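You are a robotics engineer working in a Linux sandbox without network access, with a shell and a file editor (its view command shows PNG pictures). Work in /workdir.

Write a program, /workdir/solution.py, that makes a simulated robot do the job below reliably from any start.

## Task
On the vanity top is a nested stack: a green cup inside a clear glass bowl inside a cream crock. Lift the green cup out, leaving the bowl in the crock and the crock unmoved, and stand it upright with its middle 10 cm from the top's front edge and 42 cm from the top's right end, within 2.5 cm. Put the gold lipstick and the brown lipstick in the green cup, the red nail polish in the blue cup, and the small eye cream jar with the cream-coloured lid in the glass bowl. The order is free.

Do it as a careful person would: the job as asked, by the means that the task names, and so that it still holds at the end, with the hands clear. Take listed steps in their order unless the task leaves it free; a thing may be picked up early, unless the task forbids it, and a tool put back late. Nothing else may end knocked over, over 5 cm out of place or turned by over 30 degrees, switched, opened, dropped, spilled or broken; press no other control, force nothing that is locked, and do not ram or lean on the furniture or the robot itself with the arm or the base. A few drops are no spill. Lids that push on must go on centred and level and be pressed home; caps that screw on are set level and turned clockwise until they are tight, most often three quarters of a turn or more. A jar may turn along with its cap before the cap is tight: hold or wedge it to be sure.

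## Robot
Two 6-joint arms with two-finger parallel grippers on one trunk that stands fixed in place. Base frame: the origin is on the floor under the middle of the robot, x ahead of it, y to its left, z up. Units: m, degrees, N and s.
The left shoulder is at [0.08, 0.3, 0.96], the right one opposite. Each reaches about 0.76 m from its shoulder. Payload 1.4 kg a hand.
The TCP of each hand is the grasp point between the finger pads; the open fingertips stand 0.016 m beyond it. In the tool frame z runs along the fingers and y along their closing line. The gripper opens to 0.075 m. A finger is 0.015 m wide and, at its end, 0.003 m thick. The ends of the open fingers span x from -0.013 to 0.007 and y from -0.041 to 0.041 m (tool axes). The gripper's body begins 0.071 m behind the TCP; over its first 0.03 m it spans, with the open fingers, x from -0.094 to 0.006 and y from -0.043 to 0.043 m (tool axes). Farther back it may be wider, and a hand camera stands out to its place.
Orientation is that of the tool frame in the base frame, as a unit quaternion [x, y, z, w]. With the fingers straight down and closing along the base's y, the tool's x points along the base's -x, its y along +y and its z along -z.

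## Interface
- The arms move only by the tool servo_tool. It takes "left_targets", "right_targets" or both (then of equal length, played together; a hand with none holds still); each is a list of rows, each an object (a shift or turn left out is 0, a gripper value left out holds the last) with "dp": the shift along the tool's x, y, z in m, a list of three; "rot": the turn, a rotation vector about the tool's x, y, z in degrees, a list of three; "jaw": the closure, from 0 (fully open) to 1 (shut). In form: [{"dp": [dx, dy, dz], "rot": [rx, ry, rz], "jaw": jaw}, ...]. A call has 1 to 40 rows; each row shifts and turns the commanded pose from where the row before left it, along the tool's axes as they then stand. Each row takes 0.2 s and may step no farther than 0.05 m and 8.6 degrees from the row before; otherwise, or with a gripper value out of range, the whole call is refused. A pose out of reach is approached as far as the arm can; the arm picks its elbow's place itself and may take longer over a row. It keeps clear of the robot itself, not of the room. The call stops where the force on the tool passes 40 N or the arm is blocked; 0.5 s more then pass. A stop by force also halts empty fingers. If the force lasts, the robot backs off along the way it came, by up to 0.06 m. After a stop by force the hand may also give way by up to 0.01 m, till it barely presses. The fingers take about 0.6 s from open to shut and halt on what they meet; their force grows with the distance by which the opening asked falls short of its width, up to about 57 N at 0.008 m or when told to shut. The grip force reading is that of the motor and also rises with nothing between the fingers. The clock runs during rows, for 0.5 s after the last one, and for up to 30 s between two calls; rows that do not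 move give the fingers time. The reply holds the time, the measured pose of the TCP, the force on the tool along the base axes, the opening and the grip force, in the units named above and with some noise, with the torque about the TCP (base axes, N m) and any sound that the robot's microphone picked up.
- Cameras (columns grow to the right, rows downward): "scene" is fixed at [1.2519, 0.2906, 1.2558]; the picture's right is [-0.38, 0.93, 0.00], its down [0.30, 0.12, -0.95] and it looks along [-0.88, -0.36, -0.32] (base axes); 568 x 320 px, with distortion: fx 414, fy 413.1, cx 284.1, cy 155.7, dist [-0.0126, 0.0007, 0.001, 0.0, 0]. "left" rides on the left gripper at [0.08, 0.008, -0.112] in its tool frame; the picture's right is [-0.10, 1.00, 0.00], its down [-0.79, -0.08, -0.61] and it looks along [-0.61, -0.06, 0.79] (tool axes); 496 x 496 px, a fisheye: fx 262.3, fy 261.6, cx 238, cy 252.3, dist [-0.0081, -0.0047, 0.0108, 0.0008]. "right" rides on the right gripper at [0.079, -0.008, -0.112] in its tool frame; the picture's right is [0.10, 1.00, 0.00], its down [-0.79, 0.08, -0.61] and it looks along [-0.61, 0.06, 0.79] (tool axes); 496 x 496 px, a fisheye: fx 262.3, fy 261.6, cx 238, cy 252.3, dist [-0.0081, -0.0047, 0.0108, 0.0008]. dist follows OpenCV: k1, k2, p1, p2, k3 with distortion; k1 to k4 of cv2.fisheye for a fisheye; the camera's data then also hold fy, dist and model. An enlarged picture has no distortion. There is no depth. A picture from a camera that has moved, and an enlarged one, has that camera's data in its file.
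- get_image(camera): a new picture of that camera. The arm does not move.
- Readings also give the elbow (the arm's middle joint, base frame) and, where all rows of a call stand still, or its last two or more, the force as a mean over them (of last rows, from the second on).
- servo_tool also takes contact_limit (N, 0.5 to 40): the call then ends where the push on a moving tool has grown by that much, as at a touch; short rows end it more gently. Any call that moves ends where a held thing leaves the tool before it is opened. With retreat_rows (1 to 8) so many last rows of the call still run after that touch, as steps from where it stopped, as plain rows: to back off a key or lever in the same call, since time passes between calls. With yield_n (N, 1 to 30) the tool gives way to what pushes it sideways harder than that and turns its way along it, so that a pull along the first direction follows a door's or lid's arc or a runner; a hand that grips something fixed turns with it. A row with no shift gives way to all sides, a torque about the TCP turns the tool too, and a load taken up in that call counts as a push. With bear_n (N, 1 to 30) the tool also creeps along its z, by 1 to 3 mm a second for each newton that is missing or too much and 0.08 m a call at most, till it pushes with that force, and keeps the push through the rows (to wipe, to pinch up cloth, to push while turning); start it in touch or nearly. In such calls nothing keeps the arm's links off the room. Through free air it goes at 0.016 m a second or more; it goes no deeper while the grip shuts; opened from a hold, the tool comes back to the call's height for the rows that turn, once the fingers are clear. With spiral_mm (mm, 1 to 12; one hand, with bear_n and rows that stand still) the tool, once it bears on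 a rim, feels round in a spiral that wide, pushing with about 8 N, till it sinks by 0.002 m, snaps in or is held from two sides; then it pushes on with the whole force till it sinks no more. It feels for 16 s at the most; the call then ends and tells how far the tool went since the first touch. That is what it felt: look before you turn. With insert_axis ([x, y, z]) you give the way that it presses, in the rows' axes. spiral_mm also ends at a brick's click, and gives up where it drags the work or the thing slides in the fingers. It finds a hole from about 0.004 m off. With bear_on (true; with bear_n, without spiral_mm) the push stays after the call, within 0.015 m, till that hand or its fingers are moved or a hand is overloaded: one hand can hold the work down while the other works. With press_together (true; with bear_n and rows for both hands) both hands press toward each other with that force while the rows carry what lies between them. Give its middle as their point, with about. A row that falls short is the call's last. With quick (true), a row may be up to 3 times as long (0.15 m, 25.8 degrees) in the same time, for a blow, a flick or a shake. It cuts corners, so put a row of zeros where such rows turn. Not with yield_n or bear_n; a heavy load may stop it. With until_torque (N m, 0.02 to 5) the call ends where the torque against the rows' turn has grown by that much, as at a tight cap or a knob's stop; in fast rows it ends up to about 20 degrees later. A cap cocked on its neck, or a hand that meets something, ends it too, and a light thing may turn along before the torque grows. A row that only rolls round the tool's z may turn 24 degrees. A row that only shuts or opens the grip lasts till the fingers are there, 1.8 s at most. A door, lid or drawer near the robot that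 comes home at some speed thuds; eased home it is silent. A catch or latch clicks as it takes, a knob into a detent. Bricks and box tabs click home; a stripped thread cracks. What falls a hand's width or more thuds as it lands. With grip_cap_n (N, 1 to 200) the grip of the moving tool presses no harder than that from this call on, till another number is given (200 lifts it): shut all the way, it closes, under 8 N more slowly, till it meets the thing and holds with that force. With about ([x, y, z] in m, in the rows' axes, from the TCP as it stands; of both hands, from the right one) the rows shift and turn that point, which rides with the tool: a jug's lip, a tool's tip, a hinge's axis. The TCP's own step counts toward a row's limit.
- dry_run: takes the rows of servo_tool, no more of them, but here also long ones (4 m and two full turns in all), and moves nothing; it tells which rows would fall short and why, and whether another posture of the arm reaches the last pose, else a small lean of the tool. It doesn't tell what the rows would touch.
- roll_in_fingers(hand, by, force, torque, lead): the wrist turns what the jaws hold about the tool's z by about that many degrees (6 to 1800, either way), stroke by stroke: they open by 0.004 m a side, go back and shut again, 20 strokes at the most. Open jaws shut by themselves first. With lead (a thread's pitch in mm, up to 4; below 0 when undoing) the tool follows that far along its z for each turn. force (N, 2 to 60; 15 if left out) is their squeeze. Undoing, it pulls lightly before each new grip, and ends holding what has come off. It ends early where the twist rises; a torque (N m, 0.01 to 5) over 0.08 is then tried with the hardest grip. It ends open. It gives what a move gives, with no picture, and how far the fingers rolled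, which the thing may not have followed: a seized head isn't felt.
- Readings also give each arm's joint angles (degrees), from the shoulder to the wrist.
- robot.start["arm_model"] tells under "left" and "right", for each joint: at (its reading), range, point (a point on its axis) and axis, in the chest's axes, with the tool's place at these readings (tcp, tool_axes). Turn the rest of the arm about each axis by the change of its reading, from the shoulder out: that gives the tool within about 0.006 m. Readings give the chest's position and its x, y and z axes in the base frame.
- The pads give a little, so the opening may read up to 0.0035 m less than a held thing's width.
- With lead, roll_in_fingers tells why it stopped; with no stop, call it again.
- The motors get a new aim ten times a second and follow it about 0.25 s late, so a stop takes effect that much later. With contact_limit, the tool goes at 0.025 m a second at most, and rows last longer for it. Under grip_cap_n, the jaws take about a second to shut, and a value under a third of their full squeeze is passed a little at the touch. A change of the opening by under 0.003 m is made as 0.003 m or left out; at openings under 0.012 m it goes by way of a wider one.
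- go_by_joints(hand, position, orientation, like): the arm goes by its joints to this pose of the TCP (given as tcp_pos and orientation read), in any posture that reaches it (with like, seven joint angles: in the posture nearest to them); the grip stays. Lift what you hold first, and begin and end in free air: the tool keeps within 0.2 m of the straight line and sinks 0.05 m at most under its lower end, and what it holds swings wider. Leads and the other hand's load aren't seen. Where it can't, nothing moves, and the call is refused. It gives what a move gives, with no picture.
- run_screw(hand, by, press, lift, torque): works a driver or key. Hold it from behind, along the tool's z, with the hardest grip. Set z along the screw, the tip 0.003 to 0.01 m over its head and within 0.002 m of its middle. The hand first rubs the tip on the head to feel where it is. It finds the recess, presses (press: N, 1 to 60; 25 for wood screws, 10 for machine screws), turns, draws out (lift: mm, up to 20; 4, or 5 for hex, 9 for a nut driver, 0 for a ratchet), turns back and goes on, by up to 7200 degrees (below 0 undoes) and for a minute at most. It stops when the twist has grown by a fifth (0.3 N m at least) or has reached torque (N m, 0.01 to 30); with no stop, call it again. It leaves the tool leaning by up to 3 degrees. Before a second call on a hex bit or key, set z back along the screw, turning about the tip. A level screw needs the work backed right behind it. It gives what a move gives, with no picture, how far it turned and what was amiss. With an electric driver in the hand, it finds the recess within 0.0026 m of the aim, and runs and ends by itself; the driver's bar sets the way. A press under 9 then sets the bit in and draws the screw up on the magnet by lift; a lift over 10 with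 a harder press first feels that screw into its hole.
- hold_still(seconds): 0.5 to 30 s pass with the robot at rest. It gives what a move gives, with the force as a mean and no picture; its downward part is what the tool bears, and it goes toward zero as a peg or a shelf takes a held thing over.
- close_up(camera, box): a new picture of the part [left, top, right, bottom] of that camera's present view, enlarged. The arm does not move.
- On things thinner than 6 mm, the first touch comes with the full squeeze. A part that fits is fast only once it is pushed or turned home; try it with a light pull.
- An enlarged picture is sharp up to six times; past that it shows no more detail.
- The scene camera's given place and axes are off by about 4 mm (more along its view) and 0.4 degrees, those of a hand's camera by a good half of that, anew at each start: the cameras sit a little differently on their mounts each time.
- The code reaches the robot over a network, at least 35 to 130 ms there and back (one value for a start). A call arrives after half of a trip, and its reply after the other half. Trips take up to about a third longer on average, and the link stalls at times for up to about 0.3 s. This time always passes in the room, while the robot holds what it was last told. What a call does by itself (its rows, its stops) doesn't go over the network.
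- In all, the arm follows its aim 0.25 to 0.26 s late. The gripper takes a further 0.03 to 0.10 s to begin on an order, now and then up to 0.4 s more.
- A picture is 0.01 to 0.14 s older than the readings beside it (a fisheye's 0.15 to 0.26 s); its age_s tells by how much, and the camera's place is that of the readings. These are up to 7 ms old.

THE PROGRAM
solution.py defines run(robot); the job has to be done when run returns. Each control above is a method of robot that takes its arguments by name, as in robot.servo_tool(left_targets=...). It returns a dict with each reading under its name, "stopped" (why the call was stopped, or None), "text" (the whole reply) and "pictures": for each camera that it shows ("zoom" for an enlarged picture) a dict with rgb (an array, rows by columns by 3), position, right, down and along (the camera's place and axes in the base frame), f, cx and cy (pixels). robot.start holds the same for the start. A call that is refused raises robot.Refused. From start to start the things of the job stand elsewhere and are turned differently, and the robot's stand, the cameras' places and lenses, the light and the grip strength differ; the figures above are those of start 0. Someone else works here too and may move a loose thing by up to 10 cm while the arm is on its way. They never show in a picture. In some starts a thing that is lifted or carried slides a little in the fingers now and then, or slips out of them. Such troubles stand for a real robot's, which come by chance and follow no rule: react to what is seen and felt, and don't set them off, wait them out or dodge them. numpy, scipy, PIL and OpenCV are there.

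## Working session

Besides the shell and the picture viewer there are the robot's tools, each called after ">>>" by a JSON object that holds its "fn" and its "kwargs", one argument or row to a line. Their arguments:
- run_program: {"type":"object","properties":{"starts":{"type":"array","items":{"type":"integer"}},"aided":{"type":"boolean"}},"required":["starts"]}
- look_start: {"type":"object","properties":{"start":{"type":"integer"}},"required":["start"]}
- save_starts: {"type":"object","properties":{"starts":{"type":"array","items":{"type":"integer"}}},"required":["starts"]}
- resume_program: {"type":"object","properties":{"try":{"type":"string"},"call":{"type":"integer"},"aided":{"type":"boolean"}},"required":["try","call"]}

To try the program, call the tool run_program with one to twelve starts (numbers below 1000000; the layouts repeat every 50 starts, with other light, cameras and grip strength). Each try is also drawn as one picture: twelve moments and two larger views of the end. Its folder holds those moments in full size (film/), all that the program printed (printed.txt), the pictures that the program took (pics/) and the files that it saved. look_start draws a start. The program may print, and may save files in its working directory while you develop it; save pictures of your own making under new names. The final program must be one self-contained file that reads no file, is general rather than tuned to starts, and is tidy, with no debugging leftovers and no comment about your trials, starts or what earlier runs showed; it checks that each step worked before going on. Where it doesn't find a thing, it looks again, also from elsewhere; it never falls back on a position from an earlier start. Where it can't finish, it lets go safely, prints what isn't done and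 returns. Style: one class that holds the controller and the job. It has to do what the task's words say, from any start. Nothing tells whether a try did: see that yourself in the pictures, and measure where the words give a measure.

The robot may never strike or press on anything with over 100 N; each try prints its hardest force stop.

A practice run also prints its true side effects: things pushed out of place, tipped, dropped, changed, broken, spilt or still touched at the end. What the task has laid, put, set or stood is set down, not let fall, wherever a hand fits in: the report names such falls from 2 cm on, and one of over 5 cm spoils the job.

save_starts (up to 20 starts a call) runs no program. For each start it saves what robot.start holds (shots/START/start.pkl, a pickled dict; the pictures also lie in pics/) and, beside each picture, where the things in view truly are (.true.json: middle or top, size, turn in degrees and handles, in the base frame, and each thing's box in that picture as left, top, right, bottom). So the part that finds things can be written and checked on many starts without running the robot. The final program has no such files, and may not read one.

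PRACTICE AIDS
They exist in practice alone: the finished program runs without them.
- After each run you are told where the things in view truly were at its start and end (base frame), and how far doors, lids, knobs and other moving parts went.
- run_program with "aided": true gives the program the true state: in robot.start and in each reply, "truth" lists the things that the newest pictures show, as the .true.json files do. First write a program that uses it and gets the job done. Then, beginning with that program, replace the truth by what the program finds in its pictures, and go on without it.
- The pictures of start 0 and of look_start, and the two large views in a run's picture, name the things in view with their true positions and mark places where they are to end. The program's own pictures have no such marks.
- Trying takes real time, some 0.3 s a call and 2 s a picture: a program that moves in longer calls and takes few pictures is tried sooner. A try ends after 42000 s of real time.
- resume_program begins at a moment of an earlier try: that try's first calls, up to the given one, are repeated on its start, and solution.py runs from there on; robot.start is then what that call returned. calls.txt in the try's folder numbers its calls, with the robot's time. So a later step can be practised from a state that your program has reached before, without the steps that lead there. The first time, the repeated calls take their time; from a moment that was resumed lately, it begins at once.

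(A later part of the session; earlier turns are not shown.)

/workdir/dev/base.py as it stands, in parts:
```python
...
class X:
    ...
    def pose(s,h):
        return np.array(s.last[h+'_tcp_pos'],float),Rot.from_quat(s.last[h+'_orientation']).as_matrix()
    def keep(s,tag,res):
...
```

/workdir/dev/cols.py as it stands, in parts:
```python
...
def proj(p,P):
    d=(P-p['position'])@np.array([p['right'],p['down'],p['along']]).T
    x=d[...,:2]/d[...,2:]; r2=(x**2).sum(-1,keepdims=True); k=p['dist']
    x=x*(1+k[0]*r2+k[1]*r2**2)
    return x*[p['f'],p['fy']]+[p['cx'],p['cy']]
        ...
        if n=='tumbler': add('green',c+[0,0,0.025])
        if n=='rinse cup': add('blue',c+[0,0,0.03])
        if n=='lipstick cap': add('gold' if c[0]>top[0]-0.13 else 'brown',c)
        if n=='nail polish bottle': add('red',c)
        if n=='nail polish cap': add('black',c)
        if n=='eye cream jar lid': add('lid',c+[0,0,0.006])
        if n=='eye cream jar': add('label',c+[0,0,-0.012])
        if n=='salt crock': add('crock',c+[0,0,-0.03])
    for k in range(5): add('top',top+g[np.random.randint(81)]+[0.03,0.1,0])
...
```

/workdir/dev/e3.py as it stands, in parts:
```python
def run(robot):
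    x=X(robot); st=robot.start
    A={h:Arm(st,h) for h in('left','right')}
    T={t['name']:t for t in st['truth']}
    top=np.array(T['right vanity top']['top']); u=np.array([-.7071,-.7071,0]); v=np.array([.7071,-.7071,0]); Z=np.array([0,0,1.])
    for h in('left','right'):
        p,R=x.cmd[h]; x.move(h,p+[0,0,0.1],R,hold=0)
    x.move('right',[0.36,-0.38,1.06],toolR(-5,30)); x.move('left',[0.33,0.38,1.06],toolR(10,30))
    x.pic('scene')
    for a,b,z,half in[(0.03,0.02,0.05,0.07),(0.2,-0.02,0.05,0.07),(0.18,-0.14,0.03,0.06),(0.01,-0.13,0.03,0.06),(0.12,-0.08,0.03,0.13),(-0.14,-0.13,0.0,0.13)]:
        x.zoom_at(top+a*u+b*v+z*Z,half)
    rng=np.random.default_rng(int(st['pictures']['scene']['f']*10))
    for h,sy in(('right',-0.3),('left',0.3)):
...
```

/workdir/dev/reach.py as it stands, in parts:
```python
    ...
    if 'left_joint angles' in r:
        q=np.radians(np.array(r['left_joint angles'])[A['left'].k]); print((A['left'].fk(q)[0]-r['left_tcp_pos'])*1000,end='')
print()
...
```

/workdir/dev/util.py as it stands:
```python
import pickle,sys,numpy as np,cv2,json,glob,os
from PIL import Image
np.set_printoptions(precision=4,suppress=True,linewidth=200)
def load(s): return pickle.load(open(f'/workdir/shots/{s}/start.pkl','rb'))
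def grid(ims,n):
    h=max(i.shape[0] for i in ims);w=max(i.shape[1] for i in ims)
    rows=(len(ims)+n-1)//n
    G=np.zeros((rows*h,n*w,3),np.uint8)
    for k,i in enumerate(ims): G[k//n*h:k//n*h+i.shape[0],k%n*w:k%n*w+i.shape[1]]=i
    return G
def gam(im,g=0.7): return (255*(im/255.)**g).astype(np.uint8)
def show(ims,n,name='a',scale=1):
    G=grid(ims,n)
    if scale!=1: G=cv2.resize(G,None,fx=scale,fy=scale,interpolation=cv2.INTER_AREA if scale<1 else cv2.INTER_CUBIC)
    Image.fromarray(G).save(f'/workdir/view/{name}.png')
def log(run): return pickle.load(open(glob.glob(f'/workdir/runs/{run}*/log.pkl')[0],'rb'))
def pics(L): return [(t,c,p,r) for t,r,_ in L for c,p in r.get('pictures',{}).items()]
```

```bash
cd /workdir; cat > dev/vis.py <<'E'
from types import SimpleNamespace as Record

import cv2
import numpy as np
from scipy.spatial.transform import Rotation

UP = np.array([0.0, 0.0, 1.0])
TOP_Z = 0.86

# hue (degrees), its tolerance and the least saturation, in log chroma against the top's white
PAINTS = {
    "green": (-126, 24, 0.22),
    "blue": (135, 22, 0.25),
    "gold": (-73, 15, 0.33),
    "brown": (-34, 16, 0.18),
    "red": (-4, 14, 0.27),
}
CUP = [(0.0, 0.0255), (0.002, 0.0272), (0.095, 0.034)]
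STICK = [(0.0, 0.0098), (0.026, 0.0103), (0.073, 0.0103)]
SHAPES = {
    "green cup": [(CUP, "green")],
    "blue cup": [(CUP, "blue")],
    "gold lipstick": [(STICK, "gold")],
    "brown lipstick": [(STICK, "brown")],
    "nail polish": [([(0.0, 0.0115), (0.003, 0.013), (0.028, 0.0145), (0.035, 0.009)], "red"),
                    ([(0.036, 0.0083), (0.070, 0.006)], None)],
    "jar": [([(0.0, 0.016), (0.002, 0.018), (0.024, 0.018)], None),
            ([(0.026, 0.019), (0.039, 0.019), (0.040, 0.018)], None)],
    "crock": [([(0.0, 0.057), (0.005, 0.0615), (0.075, 0.0625)], None)],
}
HOLLOW = ("green cup", "blue cup", "crock")


def unit(v):
    return v / np.maximum(np.linalg.norm(v, axis=-1, keepdims=True), 1e-12)


def turn(rotvec):
    return cv2.Rodrigues(np.asarray(rotvec, float))[0]


def rotvec_of(rot):
    return Rotation.from_matrix(rot).as_rotvec()


def ramp(x, low, high):
    return np.clip((x - low) / (high - low), 0.0, 1.0)


def make_thing(name, foot, rot=None):
    parts = [Record(h=np.array(p)[:, 0], r=np.array(p)[:, 1], paint=paint) for p, paint in SHAPES[name]]
    return Record(name=name, parts=parts, pos=np.array(foot, float), rot=np.eye(3) if rot is None else rot,
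                  height=parts[-1].h[-1], radius=max(p.r.max() for p in parts))


def make_view(picture, camera=None):
    if camera is None:
        axes = np.array([picture["right"], picture["down"], picture["along"]], float).T
        camera = Record(pos=np.array(picture["position"], float), rot=Rotation.from_matrix(axes).as_matrix())
    rgb = cv2.GaussianBlur(picture["rgb"].astype(np.float32), (0, 0), 0.7)
    view = Record(camera=camera, rgb=rgb, focal=np.array([picture["f"], picture.get("fy", picture["f"])]),
                  centre=np.array([picture["cx"], picture["cy"]]), dist=picture.get("dist"),
                  fisheye=picture.get("model") == "fisheye", clear=np.ones(rgb.shape[:2], np.uint8))
    if view.fisheye:
        lit = cv2.blur(rgb.max(axis=2), (5, 5)) > 6
        rows, cols = np.indices(lit.shape)
        radius = np.hypot(cols - view.centre[0], rows - view.centre[1])
        view.clear[(radius > 250) & (cv2.erode(lit.astype(np.uint8), np.ones((13, 13))) == 0)] = 0
    return view


def project(view, points):
    d = (points - view.camera.pos) @ view.camera.rot
    xy, z = d[..., :2], d[..., 2:]
    if view.fisheye:
        r = np.maximum(np.linalg.norm(xy, axis=-1, keepdims=True), 1e-9)
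        a = np.minimum(np.arctan2(r, z), 1.5)
        k, s = view.dist, a * a
        xy = xy / r * a * (1 + s * (k[0] + s * (k[1] + s * (k[2] + s * k[3]))))
    else:
        xy = np.clip(xy / np.maximum(z, 1e-3), -2.0, 2.0)
        if view.dist is not None:
            k, s = view.dist, (xy * xy).sum(axis=-1, keepdims=True)
            tangential = np.array([k[3], k[2]])
            xy = xy * (1 + s * (k[0] + s * k[1]) + 2 * (xy @ tangential)[..., None]) + s * tangential
    return xy * view.focal + view.centre


def sample(image, pixels):
    flat = np.asarray(pixels, np.float32).reshape(-1, 2)
    grid = np.full((-(-max(len(flat), 1) // 512) * 512, 2), -9, np.float32)
    grid[:len(flat)] = flat
    values = cv2.remap(image, grid.reshape(-1, 512, 2), None, cv2.INTER_LINEAR)
    return values.reshape(len(grid), -1)[:len(flat)].reshape(pixels.shape[:-1] + image.shape[2:])


def balance(view, around):
    """Express the picture against the colour of the bare top near `around`."""
    steps = np.linspace(-0.18, 0.18, 25)
    spots = project(view, around + np.array([(x, y, 0.0) for x in steps for y in steps]))
    colours = sample(view.rgb, spots)[sample(view.clear, spots) > 0]
    if len(colours) < 30:
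        colours = view.rgb[::8, ::8].reshape(-1, 3)
    light = colours.mean(axis=1)
    low, high = np.percentile(light, [60, 92])
    white = np.median(colours[(light >= low) & (light <= high)], axis=0)
    ratio = (view.rgb + 4) / (white + 4)
    smooth = cv2.GaussianBlur(ratio, (0, 0), 0.6)
    red, blue = np.log(smooth[..., 0] / smooth[..., 1]), np.log(smooth[..., 2] / smooth[..., 1])
    light = ratio.mean(axis=2)
    hue, saturation = np.degrees(np.arctan2(blue, red)), np.hypot(red, blue)
    view.tone = np.dstack([light, 2.5 * (ratio[..., 0] - light), 2.5 * (ratio[..., 2] - light)]).astype(np.float32)
    view.paint = {}
    for paint, (middle, tolerance, least) in PAINTS.items():
        off = np.abs((hue - middle + 180) % 360 - 180)
        match = ramp(off, 1.2 * tolerance, 0.8 * tolerance) * ramp(saturation, 0.8 * least, 1.2 * least)
        view.paint[paint] = (match * ramp(light, 0.05, 0.09)).astype(np.float32)


def outline(thing, part, eye, spacing):
    """Points and tangents of a convex part's contour as seen from `eye`, and which belong to its near rim."""
    axis = thing.rot[:, 2]
    height = (eye - thing.pos) @ axis
    out = eye - thing.pos - height * axis + 1e-7 * thing.rot[:, 0]
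    away = np.linalg.norm(out)
    e1 = out / away
    e2 = np.cross(axis, e1)
    h, r = part.h, part.r
    slope = np.diff(r) / np.diff(h)
    facing = np.arccos(np.clip((r[:-1] + slope * (height - h[:-1])) / away, -1, 1))
    facing = np.r_[np.pi * (height < h[0]), facing, np.pi * (height > h[-1])]
    rows = []
    for k in range(len(h)):
        low, high = sorted(facing[k:k + 2])
        spans = [(low, high, 0)]
        if k == len(h) - 1 and thing.name in HOLLOW:
            spans.append((0.0, low, 1))
        for low, high, rim in spans:
            n = int(round((high - low) * r[k] / spacing))
            rows += [(h[k], r[k], low + (high - low) * (i + 0.5) / n, 0, 0, rim) for i in range(n)]
        if k and 0 < facing[k] < np.pi:
            dh, dr = h[k] - h[k - 1], r[k] - r[k - 1]
            n = int(np.hypot(dh, dr) * away / np.hypot(away, height) / spacing)
            rows += [(h[k] - dh * (i + 0.5) / n, r[k] - dr * (i + 0.5) / n, facing[k], dh, dr, 0) for i in range(n)]
    rows = np.array(rows).reshape(-1, 6)
    h, r, angle, dh, dr, rim = np.vstack([rows, rows * [1, 1, -1, 1, 1, 1]]).T[:, :, None]
    radial = np.cos(angle) * e1 + np.sin(angle) * e2
    tangents = np.where(dh > 0, dh * axis + dr * radial, np.cross(axis, radial))
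    return thing.pos + h * axis + r * radial, unit(tangents), rim[:, 0] > 0


def hidden_by(thing, part, eye, points, margin):
    """Which points the part hides from `eye`; what lies in a vessel is seen through its mouth."""
    local, start = (points - thing.pos) @ thing.rot, (eye - thing.pos) @ thing.rot
    length = np.linalg.norm(local - start, axis=1)
    ray = (local - start) / length[:, None]
    middle = UP * (part.h[0] + part.h[-1]) / 2
    size = np.hypot(part.r.max(), (part.h[-1] - part.h[0]) / 2) + margin
    along = ((middle - start) @ ray.T)[:, None] + np.linspace(-size, size, 17)
    probes = start + ray[:, None] * np.clip(along, 0, length[:, None])[..., None]
    wall = np.interp(probes[..., 2], part.h, part.r) + margin
    inside = (np.hypot(probes[..., 0], probes[..., 1]) < wall) & (probes[..., 2] > part.h[0] - margin)
    hidden = (inside & (probes[..., 2] < part.h[-1] + margin)).any(axis=1)
    if thing.name in HOLLOW and start[2] > part.h[-1]:
        reach = np.clip((part.h[-1] - start[2]) / np.minimum(ray[:, 2], -1e-6), 0, length)
        mouth = np.linalg.norm((start + ray * reach[:, None])[:, :2], axis=1) < part.r[-1] - 0.002 - margin
        hidden &= ~(mouth & (np.hypot(local[:, 0], local[:, 1]) < part.r[-1]))
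    return hidden


def in_sight(view, points, owner, others, margin):
    seen = sample(view.clear, project(view, points)) > 0
    for other in others:
        for part in other.parts:
            if part is not owner and seen.any():
                seen[seen] = ~hidden_by(other, part, view.camera.pos, points[seen], margin)
    return seen


def edge_evidence(view, thing, others, reach):
    """For each visible contour point: how strong an edge lies at each offset along its outward normal."""
    eye = view.camera.pos
    pixel = np.linalg.norm(thing.pos - eye) / view.focal[0]
    offsets = np.arange(-reach - 3, reach + 3.01, 0.5)
    found = []
    for part in thing.parts:
        points, tangents, rim = outline(thing, part, eye, max(3 * pixel, thing.height / 25))
        seen = in_sight(view, points, part, others, 1.5 * pixel)
        if not seen.any():
            continue
        points, tangents, rim = points[seen], tangents[seen], rim[seen]
        at = project(view, points)
        along = unit(project(view, points + 1e-4 * tangents) - at)
        normal = along[:, ::-1] * [1, -1]
        middle = project(view, thing.pos + thing.rot[:, 2] * (part.h[0] + part.h[-1]) / 2)
        normal *= np.sign(((at - middle) * normal).sum(axis=1))[:, None]
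        lines = at[:, None] + offsets[:, None] * normal[:, None]
        tone = sum(sample(view.tone, lines + s * along[:, None]) for s in (-1, 0, 1)) / 3
        change = np.linalg.norm(tone[:, 7:-5] - tone[:, 5:-7], axis=2)
        change /= np.sqrt(np.maximum(tone[:, 6:-6, 0], 0.1))
        weight = (sample(view.clear, lines[:, 6:-6]) > 0) * np.where(rim, 0.4, 1.0)[:, None]
        if part.paint:
            paint = sample(view.paint[part.paint], lines)
            weight *= np.where(rim[:, None], paint[:, :-12], paint[:, :-12] * (1.1 - paint[:, 12:])) + 0.08
        gradient = np.stack([((project(view, points + 1e-4 * e) - at) * normal).sum(axis=1) for e in np.eye(3)], 1)
        found.append((points, gradient * 1e4, change, weight, rim))
    if not found:
        return None
    points, gradient, change, weight, rim = (np.concatenate(column) for column in zip(*found))
    before, here, after = change[:, :-2], change[:, 1:-1], change[:, 2:]
    peak = (here >= before) & (here > after)
    where = offsets[7:-7] + 0.25 * (before - after) / np.minimum(before - 2 * here + after, -1e-9) * peak
    strength = peak * weight[:, 1:-1] * here ** 2 / (here ** 2 + 0.035 ** 2)
    return Record(points=points, gradient=gradient, where=where, strength=strength, rim=rim)


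def believe(body, spread):
    """Take a camera's or thing's present pose as the prior of the next fit, with this covariance or deviations."""
    spread = np.asarray(spread, float)
    body.prior = (body.pos.copy(), body.rot.copy(), np.linalg.inv(spread if spread.ndim == 2 else np.diag(spread ** 2)))


def fit(views, things, free, reaches, others=None):
    """Move the `free` cameras and things till the things' contours lie on the pictures' edges."""
    slot = {id(body): 6 * k for k, body in enumerate(free)}
    size = 6 * len(free)
    for reach in reaches:
        blocks = []
        for view in views:
            for thing in things:
                edges = edge_evidence(view, thing, things if others is None else others, reach)
                if edges is None:
                    continue
                jacobian = np.zeros((len(edges.points), size))
                for body, sign in ((thing, 1), (view.camera, -1)):
                    if id(body) in slot:
                        k = slot[id(body)]
                        jacobian[:, k:k + 3] = sign * edges.gradient
                        jacobian[:, k + 3:k + 6] = sign * np.cross(edges.points - body.pos, edges.gradient)
                share = np.where(edges.rim, 0.3, 1.0) * min(1.0, 25 / len(jacobian))
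                blocks.append((jacobian, edges.where, edges.strength, share))
        information, pull = np.zeros((size, size)), np.zeros(size)
        for body in free:
            k = slice(slot[id(body)], slot[id(body)] + 6)
            pos, rot, information[k, k] = body.prior
            pull[k] = body.prior[2] @ np.r_[pos - body.pos, rotvec_of(rot @ body.rot.T)]
        total, step = information, np.zeros(size)
        if blocks:
            jacobian, where, strength, share = (np.concatenate(column) for column in zip(*blocks))
            for width in np.geomspace(reach / 2, max(reach / 6, 0.8), 5):
                vote = strength * np.exp(-0.5 * ((where - (jacobian @ step)[:, None]) / width) ** 2)
                votes = vote.sum(axis=1)
                target = (vote * where).sum(axis=1) / np.maximum(votes, 1e-9)
                weighted = jacobian.T * (share * votes / (votes + 0.25) / max(width / 2, 0.8) ** 2)
                total = information + weighted @ jacobian
                step = np.linalg.solve(total, pull + weighted @ target)
        for body in free:
            k = slot[id(body)]
            body.pos, body.rot = body.pos + step[k:k + 3], turn(step[k + 3:k + 6]) @ body.rot
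    covariance = np.linalg.inv(total)
    for body in free:
        k = slice(slot[id(body)], slot[id(body)] + 6)
        body.covariance = covariance[k, k]
E
cat > dev/vt.py <<'E'
import sys; sys.path.insert(0,'/workdir/dev')
from util import *
from vis import *
NAMES={'tumbler':'green cup','rinse cup':'blue cup','nail polish bottle':'nail polish','eye cream jar':'jar','salt crock':'crock'}
def true_things(truth):
    out={};top=[np.array(t['top']) for t in truth if t['name']=='right vanity top'][0]
    for t in truth:
        n=NAMES.get(t['name'])
        if t['name']=='lipstick': n='gold lipstick' if t['centre'][0]>top[0]-0.13 else 'brown lipstick'
        if n: out[n]=make_thing(n,t['centre'][:2]+[t['foot_top_z'][0]])
    return out,top
def draw(view,things,S=2,im=None,g=0.85):
    if im is None: im=cv2.resize(gam(view.rgb,g),None,fx=S,fy=S,interpolation=cv2.INTER_CUBIC)
    m=cv2.resize(view.clear,im.shape[1::-1],interpolation=0); cs,_=cv2.findContours(m,cv2.RETR_LIST,cv2.CHAIN_APPROX_SIMPLE); cv2.drawContours(im,cs,-1,(255,0,255),1)
    for t in things:
        e=edge_evidence(view,t,things,2)
        if e is None: continue
        ok=(e.strength*(abs(e.where)<1.2)).sum(1)>0.2
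        for p,o in zip(project(view,e.points),ok): cv2.circle(im,tuple(np.round(((p+.5)*S-.5)*16).astype(int)),16,(0,255,0) if o else (255,0,0),-1,cv2.LINE_AA,4)
    return im
E
cat > dev/t1.py <<'E'
from vt import *
import time
ims=[];res={}
for run in ['006_start0','006_start5','006_start10']:
    st,L=log(run); T,top=true_things(st['truth']); P=pics(L)
    v0=make_view(st['pictures']['scene']); cam=v0.camera
    views=[make_view(p,cam) for t,c,p,r in P if c=='zoom'][:5]
    for v in views: balance(v,top)
    p0,R0=cam.pos.copy(),cam.rot.copy()
    believe(cam,[.005]*3+[.008]*3); th=list(T.values())
    for t in th: believe(t,[.0004,.0004,1e-4,1e-4,1e-4,1e-4])
    t0=time.time(); fit(views,th,[cam]+th,[40,25,12,6,3,3]); print(time.time()-t0,(cam.pos-p0)*1000,np.degrees(rotvec_of(cam.rot@R0.T)))
    ims+=[draw(v,th,1.4)[:,150:650] for v in views[:4]]
    for v in views:
        for t in th:
            e=edge_evidence(v,t,th,5)
            if e is None: continue
            k=e.strength.argmax(1); w=e.where[np.arange(len(k)),k]/np.linalg.norm(e.gradient,axis=1)*1000
            side=abs(unit(e.gradient)[:,2])<0.4
            for i in range(len(k)):
                if e.strength[i,k[i]]>0.3: res.setdefault(t.name,[]).append((e.points[i,2]-t.pos[2],side[i],w[i],e.rim[i]))
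show(ims[:8],4,'a',0.9)
for n,r in res.items():
    r=np.array(r); H=r[:,0].max(); print(n)
    s=r[(r[:,1]>0)&(r[:,3]==0)]; b=(s[:,0]/H*7.99).astype(int)
    print('  side',' '.join(f'{(k+.5)/8*H*1000:.0f}:{np.median(s[b==k,2]):.2f}' for k in range(8) if (b==k).sum()>3))
    s=r[r[:,1]==0]
    print('  ends',' '.join(f'{h*1000:.0f}{"r" if rim else ""}:{np.median(s[(np.round(s[:,0],3)==h)&(s[:,3]==rim),2]):.2f}' for h in np.unique(np.round(s[:,0],3)) for rim in(0,1) if ((np.round(s[:,0],3)==h)&(s[:,3]==rim)).sum()>3))
E
python3 dev/t1.py
```

```text
0.3460202217102051 [-0.6221 -0.7418 -0.4671] [ 0.1573 -0.1337  0.2328]
0.32167553901672363 [-6.2533 -0.1003  0.5686] [-0.0433  0.1693 -0.023 ]
0.3360261917114258 [-3.6979 -0.839  -8.2221] [ 0.0801  0.0674 -0.1624]
green cup
  side 42:0.09 53:0.21 65:0.92 77:0.67 89:0.18
  ends 95:0.20 95r:0.27
jar
  side 3:-0.72 8:0.12 13:0.14 18:0.04 23:-0.29 28:-0.04 33:0.17 38:0.15
  ends -0:0.14 1:-1.07 2:-0.27 26:0.08 39:0.16 40:0.08
nail polish
  side 4:-0.31 13:-0.34 22:-0.45 31:-0.40 39:-0.24 48:-0.06 57:0.53 66:0.58
  ends 0:-0.04 1:0.80 2:-1.32 28:-0.17 30:0.34 33:-0.47 36:-0.34 70:-0.24
blue cup
  side 6:0.64 18:0.76 30:0.55 42:1.04 53:0.92 65:0.38 77:0.33 89:0.16
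  ends -0:0.21 2:0.74 95:0.83 95r:0.33
brown lipstick
  side 5:0.02 14:-0.13 23:-0.14 32:-0.16 41:-0.12 50:-0.07 59:-0.03 68:-0.07
  ends -0:-0.14 73:-0.07
crock
  side 5:0.48 14:0.26 23:0.26 33:-0.14 42:-0.34 52:-0.13 61:-0.89 70:-0.18
  ends -0:-0.03 1:0.40 2:0.75 3:0.91 4:0.64 5:0.75 75:0.08 75r:-0.60
gold lipstick
  side 5:0.04 14:-0.04 23:-0.14 32:-0.03 41:-0.04 50:-0.10 59:0.03 68:-0.12
  ends -0:-0.06 73:-0.05
```

View /workdir/view/a.png

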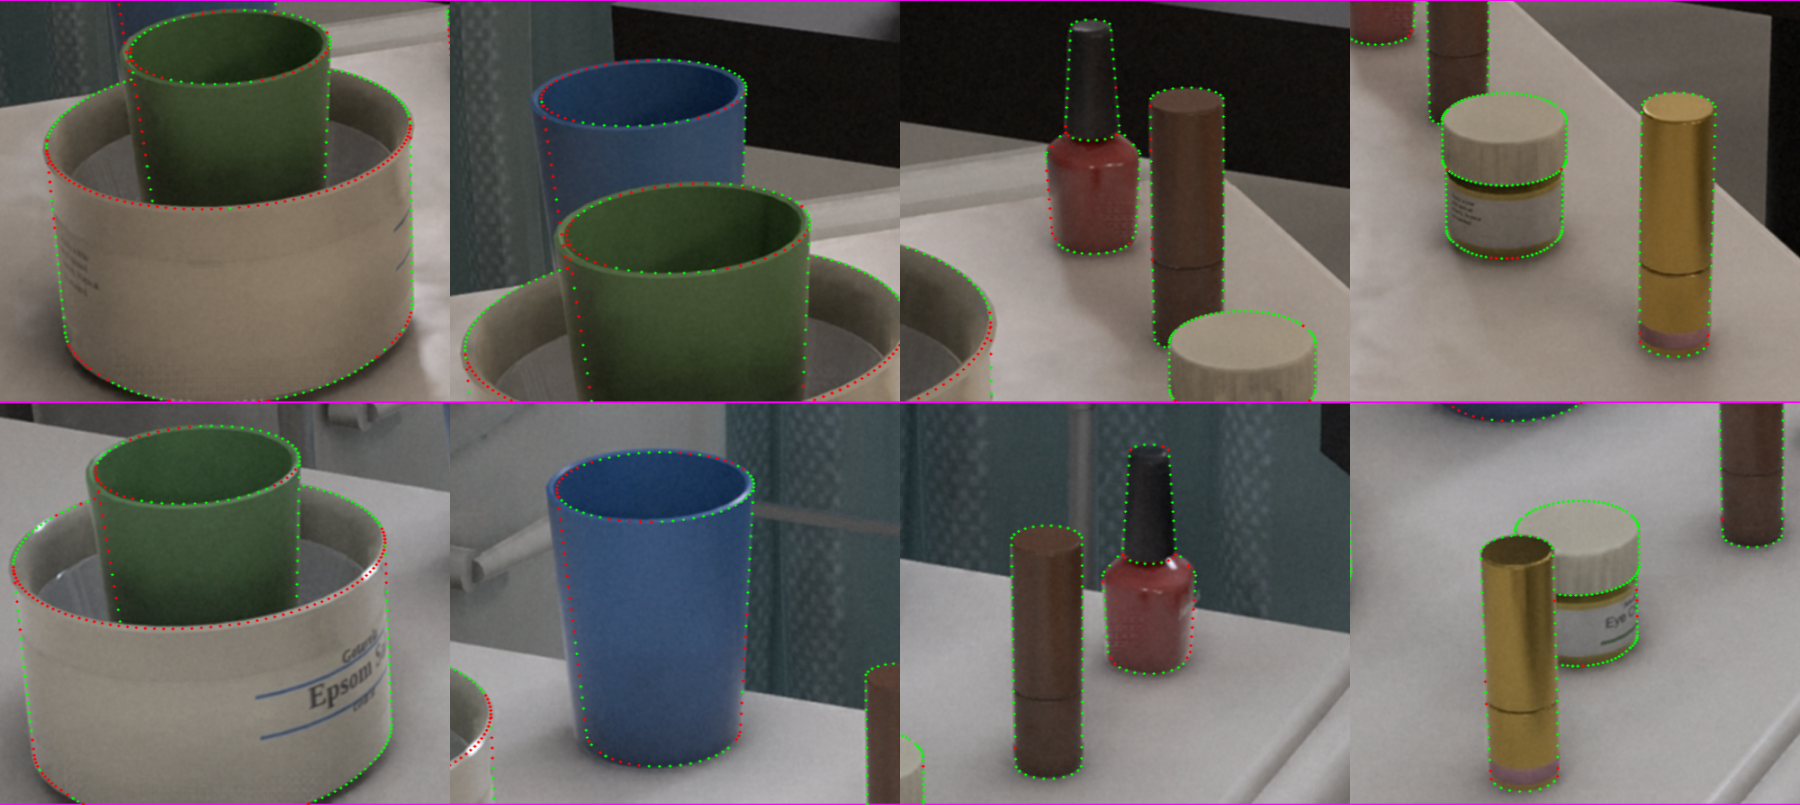

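```bash
cd /workdir; sed -i 's/^CUP = .*/CUP = [(0.0, 0.0275), (0.002, 0.029), (0.095, 0.036)]/; s/(0.0, 0.057), (0.005, 0.0615), (0.075, 0.0625)/(0.0, 0.059), (0.004, 0.0625), (0.075, 0.064)/; s/(0.036, 0.0083), (0.070, 0.006)/(0.036, 0.0083), (0.070, 0.0066)/; s/(0.003, 0.013), (0.028, 0.0145)/(0.003, 0.0125), (0.028, 0.0142)/' dev/vis.py; python3 dev/t1.py | grep -A2 -E "cup|crock"
cat > dev/t2.py <<'E'
from vt import *
from scipy.spatial.transform import Rotation as Rot
# mean hand image in the tool frame
ims=[]
for h in('left','right'):
    st=load(0); p=st['pictures'][h]; v=make_view(p)
    M=np.median([load(s)['pictures'][h]['rgb'] for s in range(0,50,2)],0).astype(np.uint8)
    P=np.array(st[h+'_tcp_pos']);R=Rot.from_quat(st[h+'_orientation']).as_matrix()
    print(h,(v.camera.pos-P)@R,(R.T@v.camera.rot).T.round(4).tolist())
    S=2.4; im=cv2.resize(gam(M,0.55),None,fx=S,fy=S,interpolation=cv2.INTER_CUBIC)
    F=np.array([(0.006,0,0.016),(-0.006,0,0.016),(0.006,0.003,0.016),(-0.006,0.003,0.016),(0.006,0,-0.064),(0.006,0.024,-0.056),(0.006,0.024,-0.064),(-0.078,0,-0.064),(-0.07,0.024,-0.056),(0,0,0)])
    for s in(-1,1):
        for k,q in enumerate(project(v,P+((F+[0,0.0375,0])*[1,s,1])@R.T)):
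            c=tuple(((q+.5)*S-.5).round().astype(int)); cv2.circle(im,c,2,(255,0,0),-1); cv2.putText(im,str(k),(c[0]+3,c[1]),0,0.4,(255,255,0),1)
    ims.append(im[int(190*S):int(440*S),int(60*S):int(420*S)])
show(ims,2,'a')
E
python3 dev/t2.py
```

```text
green cup
  side 42:-0.34 53:-0.19 65:-0.02 77:-0.17 89:-0.14
  ends 95:0.03 95r:1.43
--
blue cup
  side 6:-1.24 18:-1.15 30:0.08 42:0.31 53:0.28 65:0.14 77:0.01 89:-0.02
  ends -0:0.05 2:-1.69 95:0.26 95r:1.38
--
crock
  side 5:-0.43 14:-0.41 23:-0.43 33:-1.23 42:-0.94 52:-0.99 61:-1.38 70:-1.18
  ends -0:-1.28 2:-0.65 4:-0.57 75:-0.16 75r:0.07
left [ 0.0798  0.0083 -0.1121] [[-0.0968, 0.9953, 0.0026], [-0.787, -0.075, -0.6124], [-0.6094, -0.0613, 0.7905]]
right [ 0.0793 -0.0078 -0.1113] [[0.0984, 0.9951, -0.0001], [-0.7873, 0.0778, -0.6116], [-0.6087, 0.0603, 0.7911]]
```

View /workdir/view/a.png

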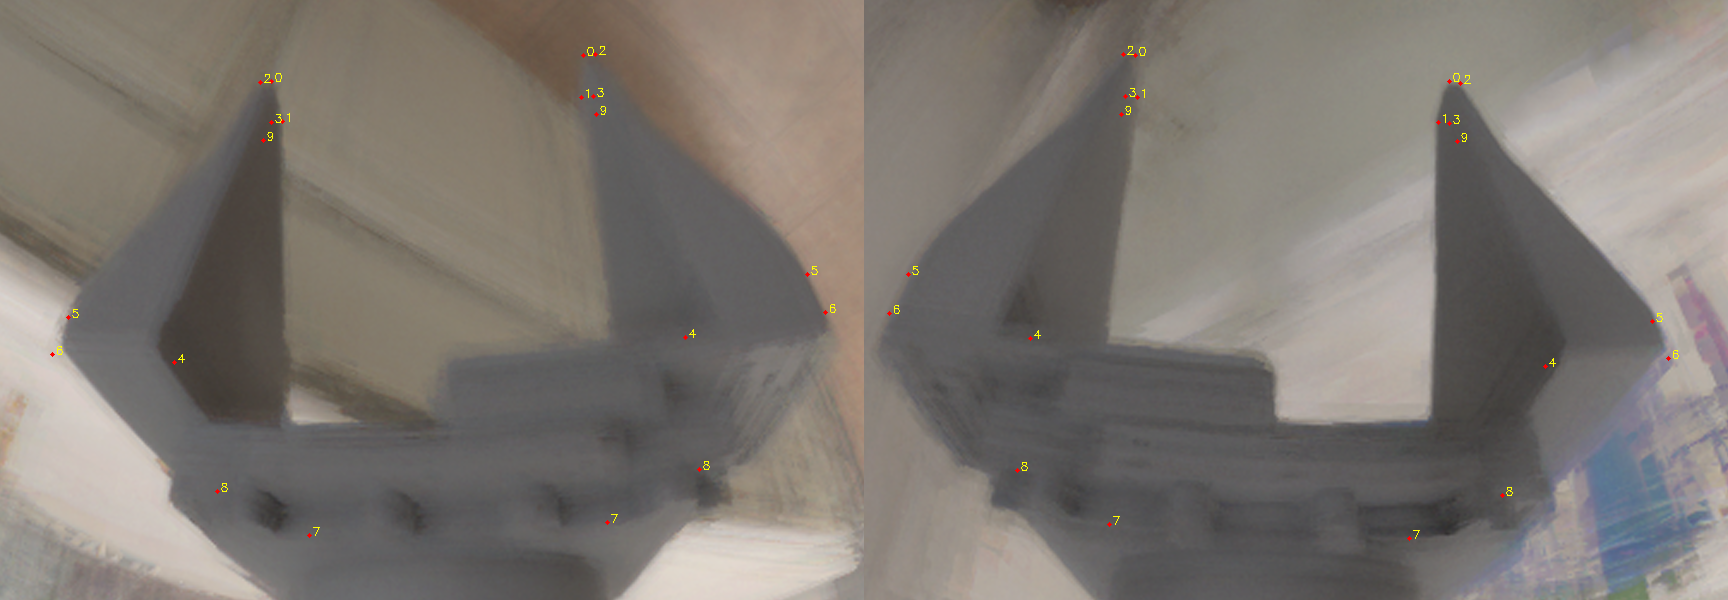

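```bash
cd /workdir; sed -i 's/^CUP = .*/CUP = [(0.0, 0.0262), (0.002, 0.0275), (0.04, 0.0319), (0.095, 0.036)]/; s/(0.0, 0.059), (0.004, 0.0625), (0.075, 0.064)/(0.0, 0.058), (0.004, 0.062), (0.075, 0.0635)/' dev/vis.py
cat >> dev/vis.py <<'E'


def finger_corners(side, opening):
    """Corners, in the tool frame, of the wedge that one finger forms."""
    corners = np.array([(0.006, 0, 0.016), (-0.007, 0, 0.016), (0.006, 0.003, 0.016), (-0.007, 0.003, 0.016),
                        (0.006, 0, -0.064), (0.006, 0.024, -0.058), (-0.075, 0, -0.064), (-0.07, 0.024, -0.058)])
    return (corners + [0, opening / 2, 0]) * [1, side, 1]


def box(x, y, z):
    return np.array([(i, j, k) for i in x for j in y for k in z], float)


def hand_solids(opening):
    span = max(opening / 2 + 0.024, 0.047)
    return [finger_corners(-1, opening), finger_corners(1, opening),
            box((-0.094, 0.006), (-span, span), (-0.062, -0.085)),
            box((-0.076, -0.012), (-0.032, 0.032), (-0.085, -0.2))]


def mask_solids(view, solids, margin):
    """Mark what convex solids, given by their corners, cover in the picture."""
    mask = np.zeros_like(view.clear)
    for corners in solids:
        share = np.linspace(0, 1, 5)[:, None, None, None]
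        points = (share * corners[:, None] + (1 - share) * corners).reshape(-1, 3)
        ahead = unit(points - view.camera.pos) @ view.camera.rot[:, 2] > 0.2
        if ahead.sum() > 2:
            cv2.fillConvexPoly(mask, cv2.convexHull(project(view, points[ahead]).round().astype(np.int32)), 1)
    view.clear[cv2.dilate(mask, np.ones((2 * margin + 1, 2 * margin + 1))) > 0] = 0


def paint_probes(thing, foot, axis, eye):
    """Points well inside the painted part, and points just beside it, for things at many poses."""
    part = thing.parts[0]
    sight = unit(foot + axis * part.h[-1] / 2 - eye)
    across = unit(np.cross(sight, axis) + 1e-6)
    heights = part.h[-1] * np.array([0.15, 0.38, 0.62, 0.85])
    radii = np.interp(heights, part.h, part.r)
    spine = foot[..., None, :] + axis[..., None, :] * heights[:, None]
    side = across[..., None, :] * radii[:, None]
    inner = np.concatenate([spine + 0.6 * side, spine, spine - 0.6 * side], axis=-2)
    outer = np.concatenate([spine + 1.5 * side, spine - 1.5 * side], axis=-2)
    return inner, outer


def aim_roughly(view, things, most):
    """Turn a hand camera, by up to `most` radians, till the painted things fall on their colours."""
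    camera = view.camera
    steps = np.linspace(-most, most, 2 * int(most / 0.012) + 1)
    turns = np.array([(a, b, c) for a in steps for b in steps for c in np.linspace(-most, most, 7) * 0.7])
    matrices = Rotation.from_rotvec(turns @ camera.rot.T).as_matrix()
    score = -0.3 * np.linalg.norm(turns, axis=1) / most
    for thing in things:
        part = thing.parts[0]
        if part.paint:
            inner, outer = paint_probes(thing, thing.pos, thing.rot[:, 2], camera.pos)
            paint = cv2.GaussianBlur(view.paint[part.paint] * view.clear, (0, 0), 3)
            for points, weight in ((inner, 1.0), (outer, -0.7)):
                points = points[in_sight(view, points, part, [t for t in things if t is not thing], 0.0)]
                turned = (points - camera.pos) @ matrices + camera.pos
                score += weight * sample(paint, project(view, turned)).sum(axis=1) / 12
    camera.rot = matrices[score.argmax()] @ camera.rot
E
cat >> dev/vt.py <<'E'
from scipy.spatial.transform import Rotation as Rot
def hand_views(st,L):
    last=dict(st)
    for t,r,c in L:
        if 'left_tcp_pos' in r: last=r
        for h,p in r.get('pictures',{}).items():
            if h in('left','right'):
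                v=make_view(p); P=np.array(last[h+'_tcp_pos']);R=Rot.from_quat(last[h+'_orientation']).as_matrix()
                mask_solids(v,[s@R.T+P for s in hand_solids(last[h+'_width'])],5)
                yield h,v,P,R,last,c[h]
E
cat > dev/t3.py <<'E'
from vt import *
import time
ims=[];D=[]
for run in ['006_start0','006_start5','006_start10']:
    st,L=log(run); T,top=true_things(st['truth']); th=list(T.values())
    for h,v,P,R,last,cmd in hand_views(st,L):
        cam=v.camera; p0,R0=cam.pos.copy(),cam.rot.copy(); balance(v,top+[-.05,0,0])
        believe(cam,[.015]*3+[.07]*3); t0=time.time()
        aim_roughly(v,th,0.16)
        fit([v],th,[cam],[24,16,10,6,4,3,3])
        dR=cam.rot@R0.T; Pt=cam.pos+dR@(P-p0)
        q=np.array(last[h+'_joint angles'])[[0,1,3,4,5,6]]
        print(run[4:],h,q,'dTCP',((Pt-P)*1000).round(1),'rot',np.degrees(rotvec_of(dR)).round(1),'sd',(np.sqrt(np.diag(cam.covariance))*[1e3,1e3,1e3,57,57,57]).round(1)[[0,2,3,5]])
        D.append((run,h,q,P,R,Pt,dR@R,cmd,cam.covariance,cam.pos)); ims.append(draw(v,th,1.2))
pickle.dump(D,open('dev/D.pkl','wb'))
show(ims[1:36:6],3,'a')
E
python3 dev/t3.py | head -40
```

```text
start0 right [ 26.2   4.9  79.8  58.2  81.3 -10.9] dTCP [-0.5 -2.   2. ] rot [-2.6 -1.8  3. ] sd [0.7 0.9 0.1 0.1]
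start0 right [15.  39.2 40.8 83.2 92.5  9.7] dTCP [-2.1  1.2  2.6] rot [-1.8 -0.4  3.9] sd [0.6 0.6 0.1 0.1]
start0 right [29.  29.8 61.8 42.6 92.2  2.6] dTCP [-1.5 -0.2 -0.9] rot [-3.7 -1.4  2.3] sd [0.5 0.5 0.2 0.1]
start0 right [28.  17.2 70.5 47.2 89.1 -0.8] dTCP [-2.6  0.3  0.1] rot [-3.1 -1.8  2.9] sd [0.5 0.5 0.1 0.1]
start0 right [ 26.3  22.3  63.3  72.6  85.8 -10.3] dTCP [-0.6 -0.3  2.6] rot [-1.8 -1.1  3.9] sd [0.7 0.7 0.1 0.1]
start0 right [ 16.1  -3.6 103.3  35.2  82.8  -7.4] dTCP [-1.8 -0.3  1.1] rot [-3.1 -1.5  2.9] sd [0.4 0.6 0.1 0.1]
start0 right [23.   1.3 93.7 46.4 83.7 -7.5] dTCP [-1.  -2.1  1.5] rot [-2.7 -1.7  3. ] sd [0.5 0.7 0.1 0.1]
start0 right [13.1  7.5 79.6 56.9 87.4 86.5] dTCP [-5.8  4.2  1.1] rot [-3.  -0.6  3.3] sd [1.  0.8 0.2 0.1]
start0 right [27.1  1.  95.9 33.9 99.5 98.2] dTCP [-5.   1.5 -1.5] rot [-3.5 -0.8  2.6] sd [0.9 0.8 0.2 0.1]
start0 left [ 37.   30.5  46.3  78.6  84.  -13.4] dTCP [-0.7  6.4 -6.4] rot [ 1.7  1.8 -0.4] sd [1.3 1.1 0.2 0.1]
start0 left [ 25.9  38.4  36.1  75.2  83.1 -12.1] dTCP [-3.6  3.4 -5.3] rot [ 1.6  1.8 -0.6] sd [1.  0.9 0.2 0.1]
start0 left [44.3 22.7 63.6 46.4 96.1  5.6] dTCP [ -0.5   4.6 -13. ] rot [ 2.6  1.5 -0.9] sd [0.6 0.7 0.1 0.1]
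start0 left [44.4 33.1 53.9 41.  83.9 -4.5] dTCP [  1.2   5.9 -14.9] rot [ 2.3  1.2 -0.5] sd [0.4 0.5 0.1 0.1]
start0 left [24.  40.3 38.6 62.6 82.5 -9.2] dTCP [-2.9  4.1 -7. ] rot [ 1.6  1.9 -0.6] sd [0.8 0.8 0.2 0.1]
start0 left [44.2 25.1 70.5 31.2 91.7  1.1] dTCP [  0.6   4.8 -15.4] rot [ 2.7  1.2 -0.8] sd [0.3 0.4 0.1 0.1]
start0 left [ 44.7  23.5  62.2  50.  102.4  12. ] dTCP [ -0.4   5.3 -12.4] rot [ 2.6  1.5 -0.8] sd [0.6 0.7 0.1 0.1]
start0 left [ 43.2   5.2  93.7  29.5 103.5 -79.4] dTCP [ -0.8   1.  -10. ] rot [ 2.6  1.3 -1.3] sd [1.6 1.5 0.2 0.1]
start0 left [ 37.7  43.   31.3  62.   87.6 -92.3] dTCP [  0.5   1.1 -11. ] rot [ 2.1  1.8 -1.5] sd [1.1 1.1 0.3 0.1]
start5 right [34.3  9.5 94.1 27.4 91.5  1.5] dTCP [  2.6  -9.4 -13.5] rot [-1.1  4.5  0.5] sd [0.3 0.6 0.1 0.1]
start5 right [18.5 29.  60.8 37.  85.8 -3.2] dTCP [  1.2  -3.  -14.1] rot [0.  4.2 0.8] sd [0.9 0.9 0.2 0.2]
start5 right [11.8 13.3 77.9 73.8 88.6 -3.6] dTCP [-1.3 -0.5 -3. ] rot [ 1.4  4.2 -0.4] sd [0.7 0.8 0.2 0.1]
start5 right [22.4 -6.5 94.3 48.6 83.6 -6.6] dTCP [ -0.3  -6.4 -10.7] rot [0.2 4.4 0.4] sd [0.5 0.6 0.1 0.1]
start5 right [29.1  5.5 99.8 25.8 79.8 -8.8] dTCP [  1.6  -9.  -12.1] rot [-0.5  4.5  0.5] sd [0.3 0.6 0.1 0.1]
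start5 right [22.8 35.6 56.6 39.8 92.   1.7] dTCP [  1.2  -4.6 -13.3] rot [-0.2  4.3  0.8] sd [0.6 0.5 0.2 0.1]
start5 right [18.4  1.8 85.  58.1 86.7 -5. ] dTCP [-1.8 -3.1 -8.5] rot [0.6 4.2 0.4] sd [0.6 0.6 0.1 0.1]
start5 right [ 33.9   1.   92.4  39.7  89.  -90.9] dTCP [  2.7  -7.2 -17.6] rot [-0.9  4.6  0.8] sd [0.7 0.5 0.2 0.1]
start5 right [ 33.6  13.3  64.1  85.3  94.2 -75.7] dTCP [-3.5 -6.3 -7.8] rot [-0.3  4.6 -0.2] sd [0.8 0.7 0.2 0.1]
start5 left [33.9 36.5 50.3 48.1 85.3 -4.8] dTCP [-1.8  6.7 -4.7] rot [ 2.5  0.2 -0.1] sd [0.6 0.6 0.1 0.1]
start5 left [35.6 33.8 43.6 74.  96.5 11.7] dTCP [-2.4  5.9 -1.7] rot [ 2.4  0.6 -0.5] sd [0.9 0.9 0.2 0.1]
start5 left [49.9 11.4 82.9 32.1 84.9 -3.5] dTCP [ 1.5  7.4 -8. ] rot [ 2.7 -0.4 -0.1] sd [0.6 0.7 0.1 0.1]
start5 left [51.2 47.9 26.1 63.1 87.8 -2. ] dTCP [ 1.3  8.1 -7.1] rot [ 2.7 -0.2 -0.3] sd [0.4 0.5 0.1 0.1]
start5 left [ 42.1  33.2  58.4  35.5 100.    7.2] dTCP [-2.7  3.9 -7.5] rot [ 2.8  0.3 -0.6] sd [0.4 0.4 0.1 0.1]
start5 left [49.7 32.2 56.  44.8 96.5  6.3] dTCP [-0.   6.7 -6.9] rot [ 2.8 -0.1 -0.3] sd [0.4 0.5 0.1 0.1]
start5 left [47.7 27.4 65.4 35.5 83.2 -5.2] dTCP [-0.5  5.8 -8. ] rot [ 2.6 -0.2 -0.3] sd [0.4 0.5 0.1 0.1]
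start5 left [31.8 40.2 31.9 72.1 77.  71.6] dTCP [-2.5  2.7 -4.6] rot [ 2.3  0.4 -0.7] sd [1.1 0.9 0.2 0.1]
start5 left [28.4 21.6 58.7 71.  79.5 72.3] dTCP [-3.5  3.1 -2.7] rot [ 2.1  0.6 -0.9] sd [1.2 1.  0.2 0.1]
start10 right [21.6 25.  65.8 53.5 95.   7.3] dTCP [-0.3 -2.  -2.2] rot [ 2.8  2.6 -3.8] sd [0.5 0.7 0.1 0.1]
start10 right [30.  36.  51.6 42.8 83.2 -5.9] dTCP [-1.5 -3.3 -6.1] rot [ 2.3  4.2 -2.8] sd [0.4 0.4 0.1 0.1]
start10 right [31.2 30.5 61.5 52.  96.3  8.8] dTCP [-0.9 -2.4 -5. ] rot [ 2.1  2.8 -3.6] sd [0.4 0.6 0.1 0.1]
start10 right [31.2 21.6 75.4 44.2 87.  -3.7] dTCP [-1.7 -3.5 -3.6] rot [ 2.   4.1 -3.7] sd [0.5 0.6 0.1 0.1]
```

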